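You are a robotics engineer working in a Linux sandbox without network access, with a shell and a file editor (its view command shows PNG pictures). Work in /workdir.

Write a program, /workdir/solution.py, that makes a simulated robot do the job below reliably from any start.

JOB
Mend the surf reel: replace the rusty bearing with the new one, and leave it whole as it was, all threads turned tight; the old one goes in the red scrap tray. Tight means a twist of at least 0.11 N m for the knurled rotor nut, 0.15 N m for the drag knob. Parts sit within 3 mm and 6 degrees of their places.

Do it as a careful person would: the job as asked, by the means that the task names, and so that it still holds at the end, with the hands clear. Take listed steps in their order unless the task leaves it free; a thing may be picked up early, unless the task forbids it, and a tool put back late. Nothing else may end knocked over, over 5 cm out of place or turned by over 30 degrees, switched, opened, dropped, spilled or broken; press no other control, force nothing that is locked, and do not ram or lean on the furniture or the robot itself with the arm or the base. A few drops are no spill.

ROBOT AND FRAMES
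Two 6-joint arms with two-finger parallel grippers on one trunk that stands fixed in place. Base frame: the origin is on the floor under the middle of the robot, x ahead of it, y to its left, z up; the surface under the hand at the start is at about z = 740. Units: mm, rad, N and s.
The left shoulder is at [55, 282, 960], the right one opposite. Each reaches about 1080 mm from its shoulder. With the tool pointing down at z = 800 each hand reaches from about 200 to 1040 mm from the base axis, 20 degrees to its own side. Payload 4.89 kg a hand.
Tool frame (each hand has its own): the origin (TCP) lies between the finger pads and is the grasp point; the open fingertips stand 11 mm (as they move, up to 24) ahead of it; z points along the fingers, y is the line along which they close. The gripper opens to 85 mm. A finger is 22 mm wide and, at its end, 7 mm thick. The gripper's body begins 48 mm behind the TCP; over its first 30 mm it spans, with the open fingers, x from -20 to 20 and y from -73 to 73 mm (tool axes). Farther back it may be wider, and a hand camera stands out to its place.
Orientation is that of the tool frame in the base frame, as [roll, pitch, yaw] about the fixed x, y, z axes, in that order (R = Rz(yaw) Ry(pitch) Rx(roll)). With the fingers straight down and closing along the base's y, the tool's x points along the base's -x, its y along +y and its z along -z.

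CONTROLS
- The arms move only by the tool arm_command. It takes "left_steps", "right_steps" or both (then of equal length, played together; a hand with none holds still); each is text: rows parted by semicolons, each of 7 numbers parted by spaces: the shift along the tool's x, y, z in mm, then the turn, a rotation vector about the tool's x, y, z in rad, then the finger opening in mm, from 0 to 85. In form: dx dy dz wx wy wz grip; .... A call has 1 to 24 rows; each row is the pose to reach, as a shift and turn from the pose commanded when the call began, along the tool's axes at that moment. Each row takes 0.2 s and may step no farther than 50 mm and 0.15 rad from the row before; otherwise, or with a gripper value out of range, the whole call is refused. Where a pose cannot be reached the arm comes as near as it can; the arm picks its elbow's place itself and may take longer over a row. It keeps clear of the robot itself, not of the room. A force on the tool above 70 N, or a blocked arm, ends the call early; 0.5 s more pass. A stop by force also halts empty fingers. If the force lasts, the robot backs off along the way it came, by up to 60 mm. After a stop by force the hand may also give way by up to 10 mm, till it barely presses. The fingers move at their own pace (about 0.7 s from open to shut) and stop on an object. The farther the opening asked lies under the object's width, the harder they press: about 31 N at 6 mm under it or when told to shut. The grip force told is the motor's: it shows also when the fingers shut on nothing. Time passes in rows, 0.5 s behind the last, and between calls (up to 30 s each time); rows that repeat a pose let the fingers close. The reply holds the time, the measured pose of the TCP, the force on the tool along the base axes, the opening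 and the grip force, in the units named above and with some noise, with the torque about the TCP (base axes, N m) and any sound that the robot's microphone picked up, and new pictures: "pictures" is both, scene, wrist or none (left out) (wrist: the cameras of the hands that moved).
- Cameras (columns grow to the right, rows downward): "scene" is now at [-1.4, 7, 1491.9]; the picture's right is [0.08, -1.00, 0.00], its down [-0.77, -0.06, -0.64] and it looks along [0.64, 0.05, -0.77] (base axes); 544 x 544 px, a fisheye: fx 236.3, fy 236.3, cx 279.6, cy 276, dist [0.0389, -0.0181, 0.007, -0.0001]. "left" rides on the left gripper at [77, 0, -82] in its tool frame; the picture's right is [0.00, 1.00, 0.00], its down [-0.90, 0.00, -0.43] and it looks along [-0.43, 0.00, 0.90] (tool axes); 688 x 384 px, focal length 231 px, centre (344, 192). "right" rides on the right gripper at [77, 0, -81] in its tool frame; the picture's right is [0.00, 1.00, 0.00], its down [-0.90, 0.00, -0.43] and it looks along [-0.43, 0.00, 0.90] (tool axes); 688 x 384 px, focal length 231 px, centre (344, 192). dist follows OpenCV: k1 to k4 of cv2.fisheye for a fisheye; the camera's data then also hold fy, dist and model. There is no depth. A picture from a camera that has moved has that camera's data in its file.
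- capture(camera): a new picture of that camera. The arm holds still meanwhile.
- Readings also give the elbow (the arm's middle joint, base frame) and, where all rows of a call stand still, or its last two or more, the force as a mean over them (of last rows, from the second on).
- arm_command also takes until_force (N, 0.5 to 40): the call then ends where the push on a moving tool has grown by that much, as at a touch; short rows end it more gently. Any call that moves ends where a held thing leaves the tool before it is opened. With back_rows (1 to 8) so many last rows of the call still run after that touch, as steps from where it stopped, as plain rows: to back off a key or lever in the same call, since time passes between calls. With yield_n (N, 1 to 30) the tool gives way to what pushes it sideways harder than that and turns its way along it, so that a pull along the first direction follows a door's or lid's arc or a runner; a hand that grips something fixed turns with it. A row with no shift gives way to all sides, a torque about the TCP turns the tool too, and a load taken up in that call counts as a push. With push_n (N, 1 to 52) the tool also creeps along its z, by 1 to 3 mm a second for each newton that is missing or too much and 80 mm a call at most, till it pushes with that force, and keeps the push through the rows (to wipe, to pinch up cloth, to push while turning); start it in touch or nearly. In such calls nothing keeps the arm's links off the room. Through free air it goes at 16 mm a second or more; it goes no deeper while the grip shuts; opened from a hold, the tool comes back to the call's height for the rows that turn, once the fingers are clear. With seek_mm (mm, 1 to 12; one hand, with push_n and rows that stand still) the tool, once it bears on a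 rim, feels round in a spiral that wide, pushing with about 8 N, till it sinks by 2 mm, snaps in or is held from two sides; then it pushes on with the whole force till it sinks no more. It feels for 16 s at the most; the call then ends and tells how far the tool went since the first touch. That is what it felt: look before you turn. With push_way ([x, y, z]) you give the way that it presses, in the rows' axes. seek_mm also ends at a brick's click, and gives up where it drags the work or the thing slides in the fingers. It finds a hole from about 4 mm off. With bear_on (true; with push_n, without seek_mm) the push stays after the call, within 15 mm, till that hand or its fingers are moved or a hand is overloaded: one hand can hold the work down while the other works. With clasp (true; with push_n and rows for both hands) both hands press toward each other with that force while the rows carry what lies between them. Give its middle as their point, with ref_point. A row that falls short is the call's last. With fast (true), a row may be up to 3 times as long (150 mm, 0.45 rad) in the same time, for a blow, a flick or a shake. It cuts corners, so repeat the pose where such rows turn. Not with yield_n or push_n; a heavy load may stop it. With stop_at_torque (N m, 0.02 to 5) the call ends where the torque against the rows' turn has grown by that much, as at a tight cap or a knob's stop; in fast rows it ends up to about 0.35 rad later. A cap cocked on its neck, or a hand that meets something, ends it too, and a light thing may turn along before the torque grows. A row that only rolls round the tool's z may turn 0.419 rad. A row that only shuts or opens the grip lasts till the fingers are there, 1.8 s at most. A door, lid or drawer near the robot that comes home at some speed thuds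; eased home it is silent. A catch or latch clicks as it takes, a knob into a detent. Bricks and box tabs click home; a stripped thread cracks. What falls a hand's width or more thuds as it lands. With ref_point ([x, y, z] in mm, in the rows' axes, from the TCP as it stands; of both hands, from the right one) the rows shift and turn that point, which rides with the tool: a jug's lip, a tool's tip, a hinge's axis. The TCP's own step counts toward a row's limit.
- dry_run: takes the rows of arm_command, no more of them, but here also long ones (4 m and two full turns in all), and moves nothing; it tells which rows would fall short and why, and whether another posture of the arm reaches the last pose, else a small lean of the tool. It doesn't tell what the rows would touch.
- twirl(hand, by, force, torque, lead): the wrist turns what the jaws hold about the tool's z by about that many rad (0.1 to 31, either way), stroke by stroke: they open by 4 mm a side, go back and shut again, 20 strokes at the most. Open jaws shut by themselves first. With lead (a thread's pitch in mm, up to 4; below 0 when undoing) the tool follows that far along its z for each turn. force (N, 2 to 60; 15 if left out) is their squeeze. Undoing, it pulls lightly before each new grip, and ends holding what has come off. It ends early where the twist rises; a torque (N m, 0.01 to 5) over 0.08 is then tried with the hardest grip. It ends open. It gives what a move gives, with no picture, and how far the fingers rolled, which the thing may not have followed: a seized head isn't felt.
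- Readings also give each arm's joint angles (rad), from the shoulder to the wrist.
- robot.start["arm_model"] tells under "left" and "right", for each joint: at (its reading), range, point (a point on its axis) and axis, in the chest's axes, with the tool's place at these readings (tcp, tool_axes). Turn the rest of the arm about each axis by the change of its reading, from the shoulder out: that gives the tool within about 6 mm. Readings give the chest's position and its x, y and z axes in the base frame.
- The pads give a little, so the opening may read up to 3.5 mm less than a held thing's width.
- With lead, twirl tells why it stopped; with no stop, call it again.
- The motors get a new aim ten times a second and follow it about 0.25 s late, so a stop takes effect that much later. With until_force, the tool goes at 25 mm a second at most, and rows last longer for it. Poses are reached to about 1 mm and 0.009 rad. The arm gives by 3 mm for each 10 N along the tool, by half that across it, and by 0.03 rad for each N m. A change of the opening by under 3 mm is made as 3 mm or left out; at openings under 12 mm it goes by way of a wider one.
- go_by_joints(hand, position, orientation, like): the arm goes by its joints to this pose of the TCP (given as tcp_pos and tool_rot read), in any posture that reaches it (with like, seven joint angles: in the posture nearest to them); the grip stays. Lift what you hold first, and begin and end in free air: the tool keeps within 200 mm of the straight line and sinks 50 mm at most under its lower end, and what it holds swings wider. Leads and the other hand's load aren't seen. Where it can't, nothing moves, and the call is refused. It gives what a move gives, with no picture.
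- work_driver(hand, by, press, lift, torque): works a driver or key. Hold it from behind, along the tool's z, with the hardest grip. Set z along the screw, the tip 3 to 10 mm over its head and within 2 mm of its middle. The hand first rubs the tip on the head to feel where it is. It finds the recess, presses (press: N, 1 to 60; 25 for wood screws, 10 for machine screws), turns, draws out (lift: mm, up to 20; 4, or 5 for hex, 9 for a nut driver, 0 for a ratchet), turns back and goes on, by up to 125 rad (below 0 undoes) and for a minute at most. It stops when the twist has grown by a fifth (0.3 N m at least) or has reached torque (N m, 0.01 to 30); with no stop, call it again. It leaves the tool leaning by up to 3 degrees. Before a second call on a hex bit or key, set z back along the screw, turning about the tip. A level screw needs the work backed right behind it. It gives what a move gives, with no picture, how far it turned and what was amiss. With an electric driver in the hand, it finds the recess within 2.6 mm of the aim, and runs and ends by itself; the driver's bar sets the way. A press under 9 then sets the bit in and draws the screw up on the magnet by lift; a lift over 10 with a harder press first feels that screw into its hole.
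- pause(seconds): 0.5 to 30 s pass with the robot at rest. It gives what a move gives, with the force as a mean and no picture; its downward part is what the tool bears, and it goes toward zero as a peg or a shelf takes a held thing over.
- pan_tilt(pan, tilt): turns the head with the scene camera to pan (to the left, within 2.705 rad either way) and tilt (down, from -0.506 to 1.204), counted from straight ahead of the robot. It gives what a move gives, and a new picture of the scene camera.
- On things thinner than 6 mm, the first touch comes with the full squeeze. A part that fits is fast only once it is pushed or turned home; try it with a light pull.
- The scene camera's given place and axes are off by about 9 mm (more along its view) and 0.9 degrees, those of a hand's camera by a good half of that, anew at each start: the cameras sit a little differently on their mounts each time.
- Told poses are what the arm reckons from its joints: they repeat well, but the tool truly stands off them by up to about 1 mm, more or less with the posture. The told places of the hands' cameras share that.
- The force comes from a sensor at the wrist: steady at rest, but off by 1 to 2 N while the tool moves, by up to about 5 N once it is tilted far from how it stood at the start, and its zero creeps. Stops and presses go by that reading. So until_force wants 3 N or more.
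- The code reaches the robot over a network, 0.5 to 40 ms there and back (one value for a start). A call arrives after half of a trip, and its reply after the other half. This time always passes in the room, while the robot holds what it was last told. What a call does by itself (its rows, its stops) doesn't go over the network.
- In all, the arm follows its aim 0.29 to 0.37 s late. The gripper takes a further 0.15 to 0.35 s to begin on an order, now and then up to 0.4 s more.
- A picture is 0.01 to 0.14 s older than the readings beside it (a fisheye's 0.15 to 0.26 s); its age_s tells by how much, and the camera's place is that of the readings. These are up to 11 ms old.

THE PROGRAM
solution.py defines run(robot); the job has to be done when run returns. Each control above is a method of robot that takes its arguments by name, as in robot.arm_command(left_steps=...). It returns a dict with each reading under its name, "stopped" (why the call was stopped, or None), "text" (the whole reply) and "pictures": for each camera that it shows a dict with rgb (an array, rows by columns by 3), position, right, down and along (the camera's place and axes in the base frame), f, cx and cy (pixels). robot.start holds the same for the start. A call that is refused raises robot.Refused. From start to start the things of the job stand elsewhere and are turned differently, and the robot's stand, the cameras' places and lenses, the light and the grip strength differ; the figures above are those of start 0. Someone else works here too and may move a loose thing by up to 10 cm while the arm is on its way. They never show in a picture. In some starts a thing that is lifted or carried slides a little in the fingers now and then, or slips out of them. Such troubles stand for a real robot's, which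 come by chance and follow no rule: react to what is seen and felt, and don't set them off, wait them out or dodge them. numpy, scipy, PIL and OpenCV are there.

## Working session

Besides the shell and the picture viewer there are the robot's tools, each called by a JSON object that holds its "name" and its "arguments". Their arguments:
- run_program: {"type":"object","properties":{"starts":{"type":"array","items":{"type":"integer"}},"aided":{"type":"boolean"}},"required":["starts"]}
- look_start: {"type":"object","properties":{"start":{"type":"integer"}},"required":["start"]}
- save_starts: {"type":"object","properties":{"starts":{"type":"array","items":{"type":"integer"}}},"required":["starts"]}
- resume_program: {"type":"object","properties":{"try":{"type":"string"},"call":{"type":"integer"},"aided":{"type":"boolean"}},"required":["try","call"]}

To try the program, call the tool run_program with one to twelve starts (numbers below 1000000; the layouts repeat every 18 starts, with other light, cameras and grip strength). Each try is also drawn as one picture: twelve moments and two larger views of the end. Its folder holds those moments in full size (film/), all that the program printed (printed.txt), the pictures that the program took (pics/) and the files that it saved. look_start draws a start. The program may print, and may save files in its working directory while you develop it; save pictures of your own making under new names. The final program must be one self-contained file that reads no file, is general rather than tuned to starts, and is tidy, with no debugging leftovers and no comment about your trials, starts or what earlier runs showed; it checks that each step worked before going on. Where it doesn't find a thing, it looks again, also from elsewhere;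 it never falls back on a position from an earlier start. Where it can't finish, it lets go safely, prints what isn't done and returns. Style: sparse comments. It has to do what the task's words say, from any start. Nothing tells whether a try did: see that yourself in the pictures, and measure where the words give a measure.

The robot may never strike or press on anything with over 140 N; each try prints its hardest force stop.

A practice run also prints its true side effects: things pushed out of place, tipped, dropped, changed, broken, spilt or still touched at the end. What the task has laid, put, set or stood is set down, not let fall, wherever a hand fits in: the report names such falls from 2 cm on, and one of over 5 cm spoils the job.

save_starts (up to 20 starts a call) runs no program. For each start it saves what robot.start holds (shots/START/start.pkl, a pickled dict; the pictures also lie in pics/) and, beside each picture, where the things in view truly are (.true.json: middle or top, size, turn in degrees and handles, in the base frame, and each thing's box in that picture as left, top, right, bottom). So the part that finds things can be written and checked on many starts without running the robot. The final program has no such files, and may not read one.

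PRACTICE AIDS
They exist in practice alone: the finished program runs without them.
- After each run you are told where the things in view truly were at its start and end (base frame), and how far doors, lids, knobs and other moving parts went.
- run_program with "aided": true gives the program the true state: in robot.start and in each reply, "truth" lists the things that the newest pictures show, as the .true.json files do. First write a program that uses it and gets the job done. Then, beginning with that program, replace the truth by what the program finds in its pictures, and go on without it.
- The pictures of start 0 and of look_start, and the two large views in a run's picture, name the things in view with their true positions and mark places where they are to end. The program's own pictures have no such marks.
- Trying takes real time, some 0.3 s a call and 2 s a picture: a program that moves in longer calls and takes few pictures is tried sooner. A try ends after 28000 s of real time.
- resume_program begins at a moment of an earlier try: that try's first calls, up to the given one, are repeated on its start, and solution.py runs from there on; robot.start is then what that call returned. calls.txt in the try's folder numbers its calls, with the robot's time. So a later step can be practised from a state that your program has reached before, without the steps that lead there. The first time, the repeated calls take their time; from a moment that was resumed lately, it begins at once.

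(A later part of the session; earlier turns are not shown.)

View /tmp/m1.png

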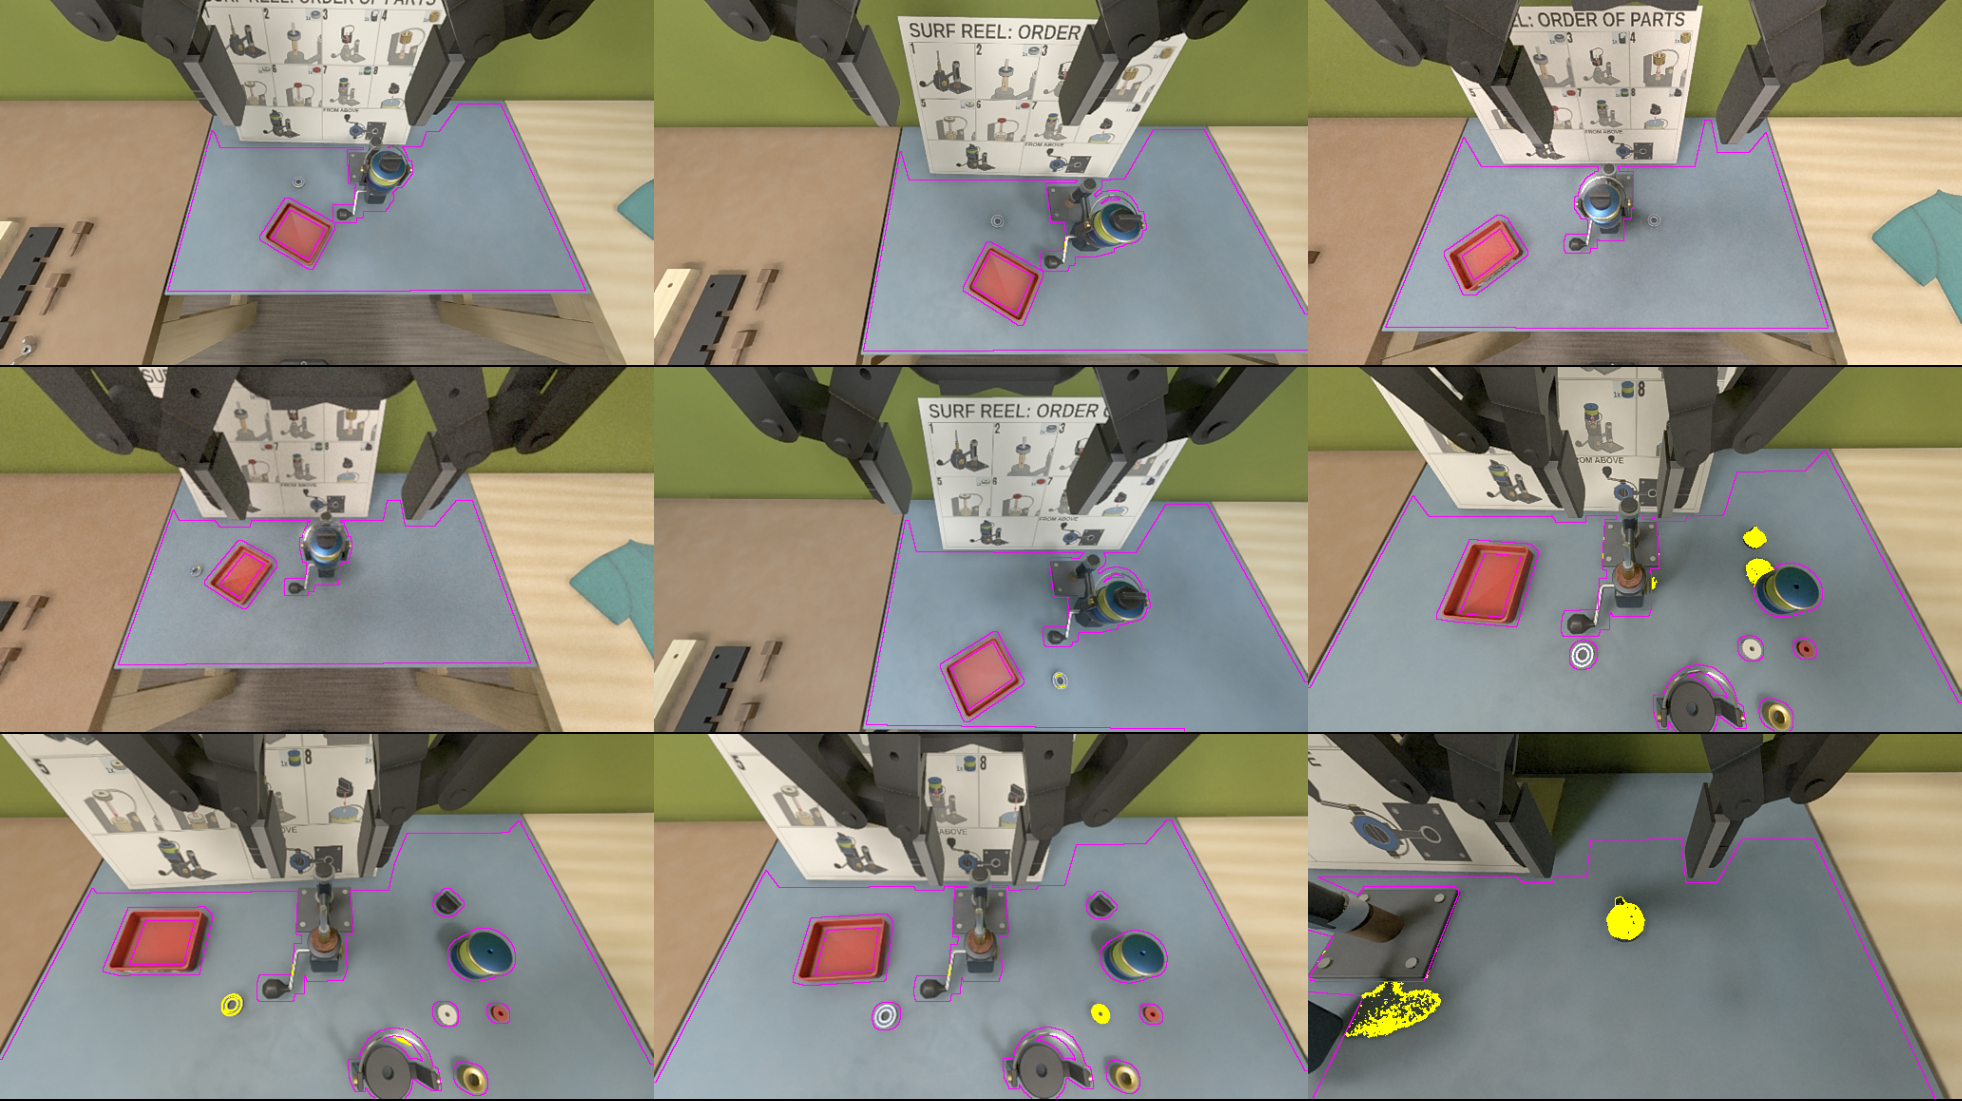

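```bash
cd /workdir/dev; wc -l *.py; cat main.py
```

```text
  144 base.py
   16 cal_all.py
   15 crop.py
   26 data.py
   76 eye0.py
   72 fit0.py
  469 main.py
   14 mont.py
   24 ortho.py
   22 t_cal.py
   36 t_fit.py
   36 t_spot.py
   30 t_spot2.py
   15 t_spot3.py
  348 v1.py
  339 v1lib.py
  438 v2.py
 2120 total
"""Mends the surf reel: strips the shaft, swaps the bearing and builds the reel up again.

Places are in mm from the point of the table under the shaft, once that has been found.
A hand pose is [x, y, z, yaw, lean]; a thing's pose is (rotation matrix, middle of its foot).
"""
from dataclasses import dataclass
from functools import cached_property
from itertools import product

import cv2
import numpy as np
from scipy.optimize import least_squares
from scipy.spatial import ConvexHull
from scipy.spatial.transform import Rotation as Rot

TABLE = 740.0
SHAFT, COLLAR, PINION = 170.0, 130.0, 122.0  # heights of their tops
RIM_RADIUS, RIM_HEIGHT = 26.3, 161.0  # inner edge of the spool's gold rim
THREAD = 6.0  # length of both threads, which rise 1 mm a turn
TRAY_FLOOR = 4.0
OVERVIEW = 390.0
OPEN = 85.0
STROKE = 2.85  # wrist angle at either end of a screwing stroke
LEANS = -0.95, 0.55  # beyond these the hand's body or camera meets the table
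SLANT = 0.38
CAMERA = np.array([77.0, 0.0, -81.0])


class Trouble(Exception):
    pass


# ---------------------------------------------------------------- shapes

def facing(yaw=0.0, lean=0.0):
    return Rot.from_euler('yz', [-lean, yaw]).as_matrix() @ np.diag([-1.0, 1.0, -1.0])


def turned(yaw=0.0, tilt=0.0, spin=0.0):
    return Rot.from_euler('ZYZ', [yaw, tilt, spin]).as_matrix()


def heading(v):
    return np.arctan2(v[1], v[0])


def wrap(angle):
    return (angle + np.pi) % (2 * np.pi) - np.pi


def circle(n):
    a = np.arange(n) * 2 * np.pi / n
    return np.c_[np.cos(a), np.sin(a)]


def grid(centre, half, step=1.0):
    xs, ys = (np.arange(-h, h + 0.01, step) for h in half)
    return np.stack(np.meshgrid(xs, ys, indexing='ij'), -1) + centre


def line(a, b, step, turn=0.13):
    a, d = np.array(a, float), np.subtract(b, a)
    n = int(np.ceil(max(np.linalg.norm(d[:3]) / step, np.linalg.norm(d[3:]) / turn, 1)))
    return [a + d * k / n for k in range(1, n + 1)]


def at_height(pose, z):
    return np.r_[pose[:2], z, pose[3:]]


@dataclass(eq=False)
class Solid:
    """A convex piece. Pieces with the same tag look alike; tag 1 bears the thing's own colour."""
    corners: np.ndarray
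    tag: int = 1

    @cached_property
    def skin(self):
        low, high = self.corners.min(0), self.corners.max(0)
        step = max(4.0, (high - low).max() / 45)
        ticks = [np.linspace(a, b, int((b - a) / step) + 2) for a, b in zip(low, high)]
        points = np.stack(np.meshgrid(*ticks), -1).reshape(-1, 3)
        planes = ConvexHull(self.corners).equations
        out = (points @ planes[:, :3].T + planes[:, 3]).max(1)
        return np.r_[self.corners, points[(out < 0.01) & (out > -0.9 * step)]]


def drum(radius, z0, z1, tag=1, x=0.0):
    return Solid(np.array([[*p, z] for z in (z0, z1) for p in circle(24) * radius + [x, 0]]), tag)


def block(xs, ys, zs, tag=1):
    return Solid(np.array(list(product(xs, ys, zs)), float), tag)


def wire(points, half, tag=1):
    cube = block(*[(-half, half)] * 3).corners
    return [Solid(np.r_[cube + a, cube + b], tag) for a, b in zip(points, points[1:])]


def faces(height, *rings):
    """Concentric discs, as (radius, tag), on both faces of a round part."""
    return [drum(radius, z, z + 0.01, tag) for k, (radius, tag) in enumerate(rings, 1)
            for z in (-0.02 * k, height + 0.02 * k)]


def tip(opening):
    """How far the fingertips stand ahead of the TCP."""
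    return np.sqrt(57.5 ** 2 - (opening / 2 - 5.7) ** 2) - 33


def hand_boxes(opening):
    """Lower and upper corners in the tool frame: fingers, their links, body, camera and wrist."""
    inner, outer, links = opening / 2, opening / 2 + 13.5, min(73, opening / 2 + 44)
    return np.array([[[-11, inner, -25], [11, outer, tip(opening)]],
                     [[-11, -outer, -25], [11, -inner, tip(opening)]],
                     [[-20, -links, -88], [20, links, -22]],
                     [[-37.5, -37.5, -203], [37.5, 37.5, -80]],
                     [[-55, -20, -120], [100, 21, -75]],
                     [[-140, -140, -330], [140, 140, -203]]])


def box_corners(box):
    return block(*box.T).corners


# ---------------------------------------------------------------- the things

ANY = np.inf
# Ranges of (lightness, warmth, greenness) against the table top.
BLACK = [((-ANY, 0.08, -0.12), (-0.4, 0.6, 0.12))]
RED = [((-ANY, 0.6, -ANY), (ANY, ANY, -0.2))]
CREAM = [((0.2, 0.15, -0.12), (ANY, 0.7, 0.15))]
BRASS = [((-ANY, 0.55, 0.08), (ANY, ANY, ANY))]
RUST = [((-ANY, 0.4, -0.2), (0.1, ANY, 0.1))]
BLUE_OR_LIME = [((-ANY, -ANY, -ANY), (ANY, -0.3, ANY)), ((-ANY, 0.4, 0.25), (ANY, ANY, ANY))]
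BLUE_OR_GLARE = [((-0.8, -ANY, -ANY), (ANY, -0.13, 0.1)), ((0.25, -ANY, -0.12), (ANY, 0.45, 0.1))]
ON_SIDE = (np.pi / 2, 0.0),


@dataclass(eq=False)
class Thing:
    name: str
    solids: list
    shades: list
    height: float
    marked: bool = False  # its yaw shows
    falls: tuple = ()  # (tilt, spin) of the ways it can lie when not upright

    @cached_property
    def corners(self):
        return np.concatenate([solid.corners for solid in self.solids])

    @cached_property
    def radius(self):
        return np.linalg.norm(self.corners[:, :2], axis=1).max()

    def middle(self, pose):
        return pose[1] + pose[0][:, 2] * self.height / 2

    def resting(self, q, floor):
        """The pose with the middle over q[:2] and the attitude q[2:] that just touches the floor."""
        turn = turned(*q[2:])
        return turn, np.r_[q[:2] - turn[:2, 2] * self.height / 2, floor - (self.corners @ turn[2]).min()]


@dataclass(eq=False)
class Part(Thing):
    seat: float = 0.0  # height of its foot on the reel
    width: float = 0.0  # between the fingers
    bite: float = 0.0  # height of the fingertips over its foot in a grip
    feeler: float = 12.0  # opening at which the fingertips land on its top
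    torque: float = 0.0
    twin: bool = False  # the same either way up

    @property
    def hold(self):
        return self.bite + tip(self.width)

    @property
    def spread(self):
        return min(OPEN, self.width + (8 if self.seat == NUT.seat else 12))

    @property
    def shut(self):
        return self.width - 11


def rotor_solids():
    bail = [[42 * np.sin(a), 35 * np.cos(a), 56 + 17 * np.sin(a)] for a in np.linspace(0.2, np.pi - 0.2, 9)]
    solids = [drum(26, 0, 21, 2), drum(26, 21, 24), *wire(np.array(bail), 1, 3)]
    for side in (1, -1):
        solids += [block((-7, 7), (34 * side, 39 * side), (6, 62)), block((-7, 7), (24 * side, 39 * side), (6, 17))]
    return solids


def tray_solids():
    solids = [block((-55, 55), (-45, 45), (0, TRAY_FLOOR))]
    for s in (1, -1):
        solids += [block((52 * s, 55 * s), (-45, 45), (0, 24)), block((-55, 55), (42 * s, 45 * s), (0, 24))]
    return solids


KNOB = Part('drag knob', [drum(16, 0, 11), block((-3, 3), (-14.5, 14.5), (11, 25))], BLACK, 25, True,
            ((1.9, 0.0), (1.9, np.pi / 2), (2.5, 0.0), (np.pi, 0.0)),
            seat=161, width=32, bite=2.4, feeler=0, torque=0.22)
SPOOL = Part('spool', [drum(28.5, 0, 21), drum(26, 21, 41, 2), drum(28.5, 41, 43.9, 3), drum(26.3, 43.9, 44)],
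             BLUE_OR_LIME, 44, False, (*ON_SIDE, (np.pi, 0.0)), seat=117, width=56, bite=36.5)
SPACER = Part('spacer', [drum(9.5, 0, 6), *faces(6, (2.6, 2))], RED, 6, False, ON_SIDE,
              seat=136, width=19, bite=1.2, twin=True)
RATCHET = Part('click ratchet', [drum(12.3, 0, 6, 3), *faces(6, (12.3, 1), (2.6, 2))], CREAM, 6, False, ON_SIDE,
               seat=130, width=25, bite=1.2, twin=True)
NUT = Part('rotor nut', [drum(12.4, 0, 15), *faces(15, (5.2, 2))], BRASS, 15, False, ON_SIDE,
           seat=114, width=25, bite=7.9, feeler=15, torque=0.18, twin=True)
ROTOR = Part('rotor', rotor_solids(), BLACK, 24, True, ((1.35, 0.0), (1.85, np.pi), (1.5, 1.3), (1.5, -1.3), (2.8, 0.0)),
             seat=89, width=78, bite=42, feeler=15)
OLD = Part('rusty bearing', [drum(14, 0, 9), *faces(9, (5.8, 2))], RUST, 9, False, ON_SIDE,
           seat=92, width=28, bite=2.1, feeler=15, twin=True)
NEW = Part('new bearing', [drum(14, 0, 9, 4), *faces(9, (14, 2), (11.5, 1), (8.2, 2), (5.8, 3))], BLUE_OR_GLARE, 9,
           False, ON_SIDE, seat=92, width=28, bite=2.1, feeler=15, twin=True)
TRAY = Thing('scrap tray', tray_solids(), RED, 24, True)
STACK = [KNOB, SPOOL, SPACER, RATCHET, NUT, ROTOR]

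# Gearbox, pinion, shaft, crank and stand.
REEL_BODY = [block((-29, 29), (-22, 20), (20, 85)), drum(22, 85, 91), drum(6, 91, COLLAR), drum(3, COLLAR, SHAFT),
             *wire(np.array([[0, 15, 58], [0, 30, 58], [-42, 33, 32], [-42, 45, 32]]), 4),
             Solid(drum(13, 42, 79).corners[:, [0, 2, 1]] + [-42, 0, 32]), block((25, 84), (-7, 7), (55, 90)),
             drum(14, 0, 112, x=84), block((45, 125), (-40, 40), (0, 5))]


# ---------------------------------------------------------------- pictures

class View:
    def __init__(self, shot, origin, mount, hand=()):
        self.told = np.array(shot['position']) - origin, np.array([shot['right'], shot['down'], shot['along']]).T
        self.f, self.centre = shot['f'], np.array([shot['cx'], shot['cy']]) - 0.5
        self.hand = hand
        r, g, b = np.log(np.asarray(shot['rgb'], 'f4') + 8).transpose(2, 0, 1)
        self.tint = np.dstack([(r + g + b) / 3, r - b, g - (r + b) / 2])
        self.adjust(mount)

    def adjust(self, mount):
        place, axes = self.told
        self.place, self.axes = place + axes @ mount[:3], axes @ Rot.from_rotvec(mount[3:]).as_matrix()

    def project(self, points):
        d = (points - self.place) @ self.axes
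        return self.centre + self.f * d[..., :2] / np.maximum(d[..., 2:], 5)

    def on_plane(self, pixels, z):
        ray = (pixels - self.centre) / self.f @ self.axes[:, :2].T + self.axes[:, 2]
        return self.place[:2] + ray[..., :2] * (z - self.place[2]) / np.minimum(ray[..., 2:], -0.01)

    def sample(self, xy, z):
        pixels = self.project(np.dstack([xy, np.full(xy.shape[:2], z)])).astype('f4')
        return cv2.remap(self.tint, pixels, None, cv2.INTER_LINEAR, borderValue=(0, 1, 1))


def fill(canvas, pixels, value):
    cv2.fillConvexPoly(canvas, cv2.convexHull((pixels * 16).round().astype('i4')), value, shift=4)


def largest_blob(mask):
    _, labels, stats, _ = cv2.connectedComponentsWithStats(mask.astype('u1'))
    return labels == 1 + np.argmax(np.r_[stats[1:, cv2.CC_STAT_AREA], 0])


def spool_centre(view, centre, half):
    """The best place for a blue ring of the spool's size round a dark knob, and how well it fits."""
    xy = grid(centre, np.add(half, 32))
    blue = np.clip(-(view.sample(xy, RIM_HEIGHT)[..., 1] + 0.35) / 0.4, 0, 1)
    r = np.linalg.norm(grid([0, 0], [32, 32]), axis=2)
    zones = ((r > 21) & (r < 26), 1), ((r > 28) & (r < 31), -1), (r < 8, -0.5)
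    score = cv2.filter2D(blue, -1, sum(zone * weight / zone.sum() for zone, weight in zones))[32:-32, 32:-32]
    best = np.unravel_index(score.argmax(), score.shape)
    return xy[32:-32, 32:-32][best], score[best]


def rim_pixels(view, centre):
    radii, ways = RIM_RADIUS + np.arange(-3, 3, 0.1), circle(72)
    warmth = view.sample(centre + ways[:, None] * radii[:, None], RIM_HEIGHT)[..., 1]
    rise = np.gradient(cv2.GaussianBlur(warmth, (19, 1), 3), 0.1, axis=1)
    edge = rise.argmax(1)
    good = (rise.max(1) > 0.2) & (edge > 2) & (edge < len(radii) - 3) & (warmth[:, :10].mean(1) < -0.4)
    return view.project(np.c_[centre + ways * radii[edge, None], np.full(len(ways), RIM_HEIGHT)])[good]


def calibrate(views, axis):
    """The shaft's place and the camera's true seat on the hand, from the spool's rim in all the views."""
    def misses(q):
        out = [q[2:5] / 2.5, q[5:] / 0.0045]
        for view, rim in zip(views, rims):
            view.adjust(q[2:])
            off = np.linalg.norm(view.on_plane(rim, RIM_HEIGHT) - q[:2], axis=1) - RIM_RADIUS
            out.append(off * 280 / (view.place[2] - RIM_HEIGHT))
        return np.concatenate(out)

    q = np.r_[axis, np.zeros(6)]
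    centres = [spool_centre(view, axis, [18, 18])[0] for view in views]
    for _ in range(2):
        rims = [rim_pixels(view, centre) for view, centre in zip(views, centres)]
        fit = least_squares(misses, q, loss='soft_l1', x_scale=[1] * 5 + [0.003] * 3)
        q, centres = fit.x, [fit.x[:2]] * len(views)
    if sum(len(rim) > 25 for rim in rims) < 5 or np.median(np.abs(fit.fun)) > 1:
        raise Trouble('the spool did not show clearly')
    return q[:2], q[2:]


def climb(score, q, steps, rounds):
    q, best = np.array(q, float), score(np.array(q, float))
    moves = np.diag(steps)[np.nonzero(steps)]
    for _ in range(rounds):
        for _ in range(12):
            before = best
            for move in (*moves, *-moves):
                if (value := score(q + move)) > best:
                    q, best = q + move, value
            if best == before:
                break
        moves = moves / 2
    return best, q


class Patch:
    """The part of a picture round one spot, to lay the outline of a thing on."""

    def __init__(self, view, thing, middle, hidden, stain):
        self.view, self.thing = view, thing
        reach = np.linalg.norm(thing.corners - [0, 0, thing.height / 2], axis=1).max() * 0.9 + 12
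        pixels = view.project(np.c_[circle(12) * reach, np.zeros(12)] + middle)
        self.corner, size = pixels.min(0), np.ptp(pixels, axis=0)
        self.zoom = 130 / size.max()
        columns, rows = (np.arange(int(n * self.zoom)) for n in size)
        at = (np.stack(np.meshgrid(columns, rows), -1) / self.zoom + self.corner).astype('f4')
        self.seen = cv2.remap((~hidden).astype('u1'), at, None, cv2.INTER_NEAREST) > 0
        self.stain = cv2.remap(stain.astype('f4'), at, None, cv2.INTER_LINEAR)
        tint = cv2.remap(view.tint, at, None, cv2.INTER_LINEAR)[self.seen] * [0.6, 1.0, 1.4]
        self.tint = (tint - tint.mean(0)).T.copy()

    def paint(self, pose):
        canvas = np.zeros(self.seen.shape, 'u1')
        pieces = [(solid.corners @ pose[0].T + pose[1], solid.tag) for solid in self.thing.solids]
        for corners, tag in sorted(pieces, key=lambda piece: -np.linalg.norm(piece[0].mean(0) - self.view.place)):
            fill(canvas, (self.view.project(corners) - self.corner) * self.zoom, tag)
        return canvas

    def explained(self, pose):
        """The share of the patch's variance that goes once each tag has a colour of its own."""
        tags = self.paint(pose)[self.seen]
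        count = np.bincount(tags) + 1e-6
        return sum((np.bincount(tags, t) ** 2 / count).sum() for t in self.tint) / (self.tint ** 2).sum()

    def fit(self, xy, floor):
        """The thing's best pose here, how well it matches, and the share of it that is in sight."""
        def score(q):
            return self.explained(self.thing.resting(q, floor)) * (0.94 if q[3] else 1)

        def steps(q):
            loose = bool(q[3]) and self.thing.marked
            return np.array([3, 3, 0.2 * (bool(q[3]) or self.thing.marked), 0.15 * loose, 0.2 * loose])

        starts = [np.r_[xy, yaw, lie] for lie in ((0, 0), *self.thing.falls)
                  for yaw in np.arange(12 if lie[0] or self.thing.marked else 1) * np.pi / 6]
        rough = sorted((climb(score, q, steps(q) * [1, 1, 0, 0, 0], 1) for q in starts), key=lambda r: -r[0])
        upright = next(r for r in rough if not r[1][3])
        best, q = max((climb(score, q, steps(q), 5) for _, q in (upright, *rough[:4])), key=lambda r: r[0])
        pose = self.thing.resting(q, floor)
        canvas = self.paint(pose)
        inside, outside = (self.stain[self.seen & where].sum() / max(1, (self.seen & where).sum())
                           for where in (canvas > 0, canvas == 0))
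        return pose, best * (inside - outside), (self.seen & (canvas > 0)).sum() / max(1, (canvas > 0).sum())


# ---------------------------------------------------------------- what stands where

class Bench:
    def __init__(self):
        self.poses, self.fixed = {}, []
        self.plain = self.bounds = None

    def chart(self, views):
        """Finds the table's colour and edges and the leaflet that leans behind the reel."""
        xy = grid([50, 0], [450, 650], 4)
        tints = [view.sample(xy, 0) for view in views]
        self.plain = np.median(tints[0][(np.linalg.norm(xy, axis=2) < 170) & (xy[..., 0] < 60)], axis=0)
        plain = np.any([self.is_plain(tint) for tint in tints], axis=0).astype('u1')
        top = xy[largest_blob(cv2.morphologyEx(plain, cv2.MORPH_OPEN, np.ones((9, 9), 'u1')))]
        self.bounds = low, high = np.percentile(top, [0.3, 99.7], axis=0)
        self.fixed = [*REEL_BODY, block((high[0], high[0] + 10), (low[1], high[1]), (0, 400))]
        paper = np.any([(tint - self.plain > [0.0, 0.2, -0.1]).all(2) for tint in tints], axis=0)
        paper = xy[largest_blob(paper & self.on_table(xy, 20) & (xy[..., 0] > 60))]
        if len(paper) > 300:
            front = paper[:, 0].min() - 3
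            foot = paper[paper[:, 0] < front + 45, 1]
            sides = foot.min() - 5, foot.max() + 5
            self.fixed.append(Solid(np.array([[front + x, y, z] for y in sides
                                              for x, z in ((0, 0), (165, 0), (120, 290), (165, 290))])))
        for part in (*STACK, OLD):
            self.put_on_shaft(part, part.seat)

    def is_plain(self, tint):
        return (np.abs(tint - self.plain) < [0.7, 0.14, 0.07]).all(-1)

    def on_table(self, xy, margin=0.0):
        return ((xy > self.bounds[0] + margin) & (xy < self.bounds[1] - margin)).all(-1)

    def put_on_shaft(self, part, foot):
        self.poses[part] = self.poses[part][0] if self.on_shaft(part) else turned(), np.array([0.0, 0.0, foot])

    def on_shaft(self, part):
        return part in self.poses and not self.poses[part][1][:2].any()

    def in_tray(self, xy):
        if TRAY not in self.poses:
            return False
        turn, place = self.poses[TRAY]
        return (np.abs((xy - place[:2]) @ turn[:2, :2]) < [52, 42]).all(-1)

    def floor(self, xy):
        return TRAY_FLOOR if self.in_tray(xy) else 0.0

    def skins(self, *without):
        return [solid.skin for solid in self.fixed] + [
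            solid.skin @ turn.T + place for thing, (turn, place) in self.poses.items() if thing not in without
            for solid in thing.solids]

    def cloud(self, *without):
        points = np.concatenate([np.zeros((0, 3)), *self.skins(*without)])
        return points[points[:, 2] > TRAY_FLOOR + 0.5]

    def hidden(self, view, thing):
        """The pixels that show something other than the table or that thing."""
        rows, columns = view.tint.shape[:2]
        xy = view.on_plane(np.stack(np.meshgrid(np.arange(columns), np.arange(rows)), -1), 0)
        mask = (~self.on_table(xy)).astype('u1')
        tray = [self.poses[TRAY]] if TRAY in self.poses and thing is not TRAY else []
        walls = [solid.skin @ turn.T + place for turn, place in tray for solid in TRAY.solids[thing is not SPACER:]]
        for points in (*self.skins(thing, TRAY), *walls, *view.hand):
            points = points[(points - view.place) @ view.axes[:, 2] > 10]
            if len(points):
                fill(mask, view.project(points), 1)
        return cv2.dilate(mask, np.ones((5, 5), 'u1')) > 0

    def stain(self, view, thing, hidden):
        """The pixels that have the thing's colours, judged against the table round them."""
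        tint = cv2.GaussianBlur(view.tint, (0, 0), 0.6)
        plain = (self.is_plain(tint) & ~hidden).astype('f4')
        weight = cv2.GaussianBlur(plain, (0, 0), 16)[..., None] + 1e-3
        tint -= self.plain + cv2.GaussianBlur((tint - self.plain) * plain[..., None], (0, 0), 16) / weight
        return np.any([((tint > low) & (tint < high)).all(2) for low, high in thing.shades], axis=0) & ~hidden

    def spot(self, view, thing):
        """The thing's pose in this picture and the share of it in sight, or None."""
        hidden = self.hidden(view, thing)
        stain = self.stain(view, thing, hidden)
        closed = cv2.morphologyEx(stain.astype('u1'), cv2.MORPH_CLOSE, np.ones((5, 5), 'u1'))
        _, _, stats, centres = cv2.connectedComponentsWithStats(closed)
        blobs = []
        for pixel, area in zip(centres[1:], stats[1:, cv2.CC_STAT_AREA]):
            middle = np.r_[view.on_plane(pixel, thing.height / 2), thing.height / 2]
            outline = cv2.convexHull(view.project(thing.corners + [*middle[:2], 0]).astype('f4'))
            size = area / cv2.contourArea(outline)
            if 0.08 < size < 3 and area > 8:
                blobs.append((abs(np.log(size / 0.8)), middle))
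        fits = [Patch(view, thing, middle, hidden, stain).fit(middle[:2], 0 if thing is TRAY else self.floor(middle[:2]))
                for _, middle in sorted(blobs, key=lambda blob: blob[0])[:4]]
        self.fits = fits
        fits = [fit for fit in fits if fit[1] > 0.1 and fit[2] > 0.4]
        return max(fits, key=lambda fit: fit[1] * fit[2])[::2] if fits else None
```

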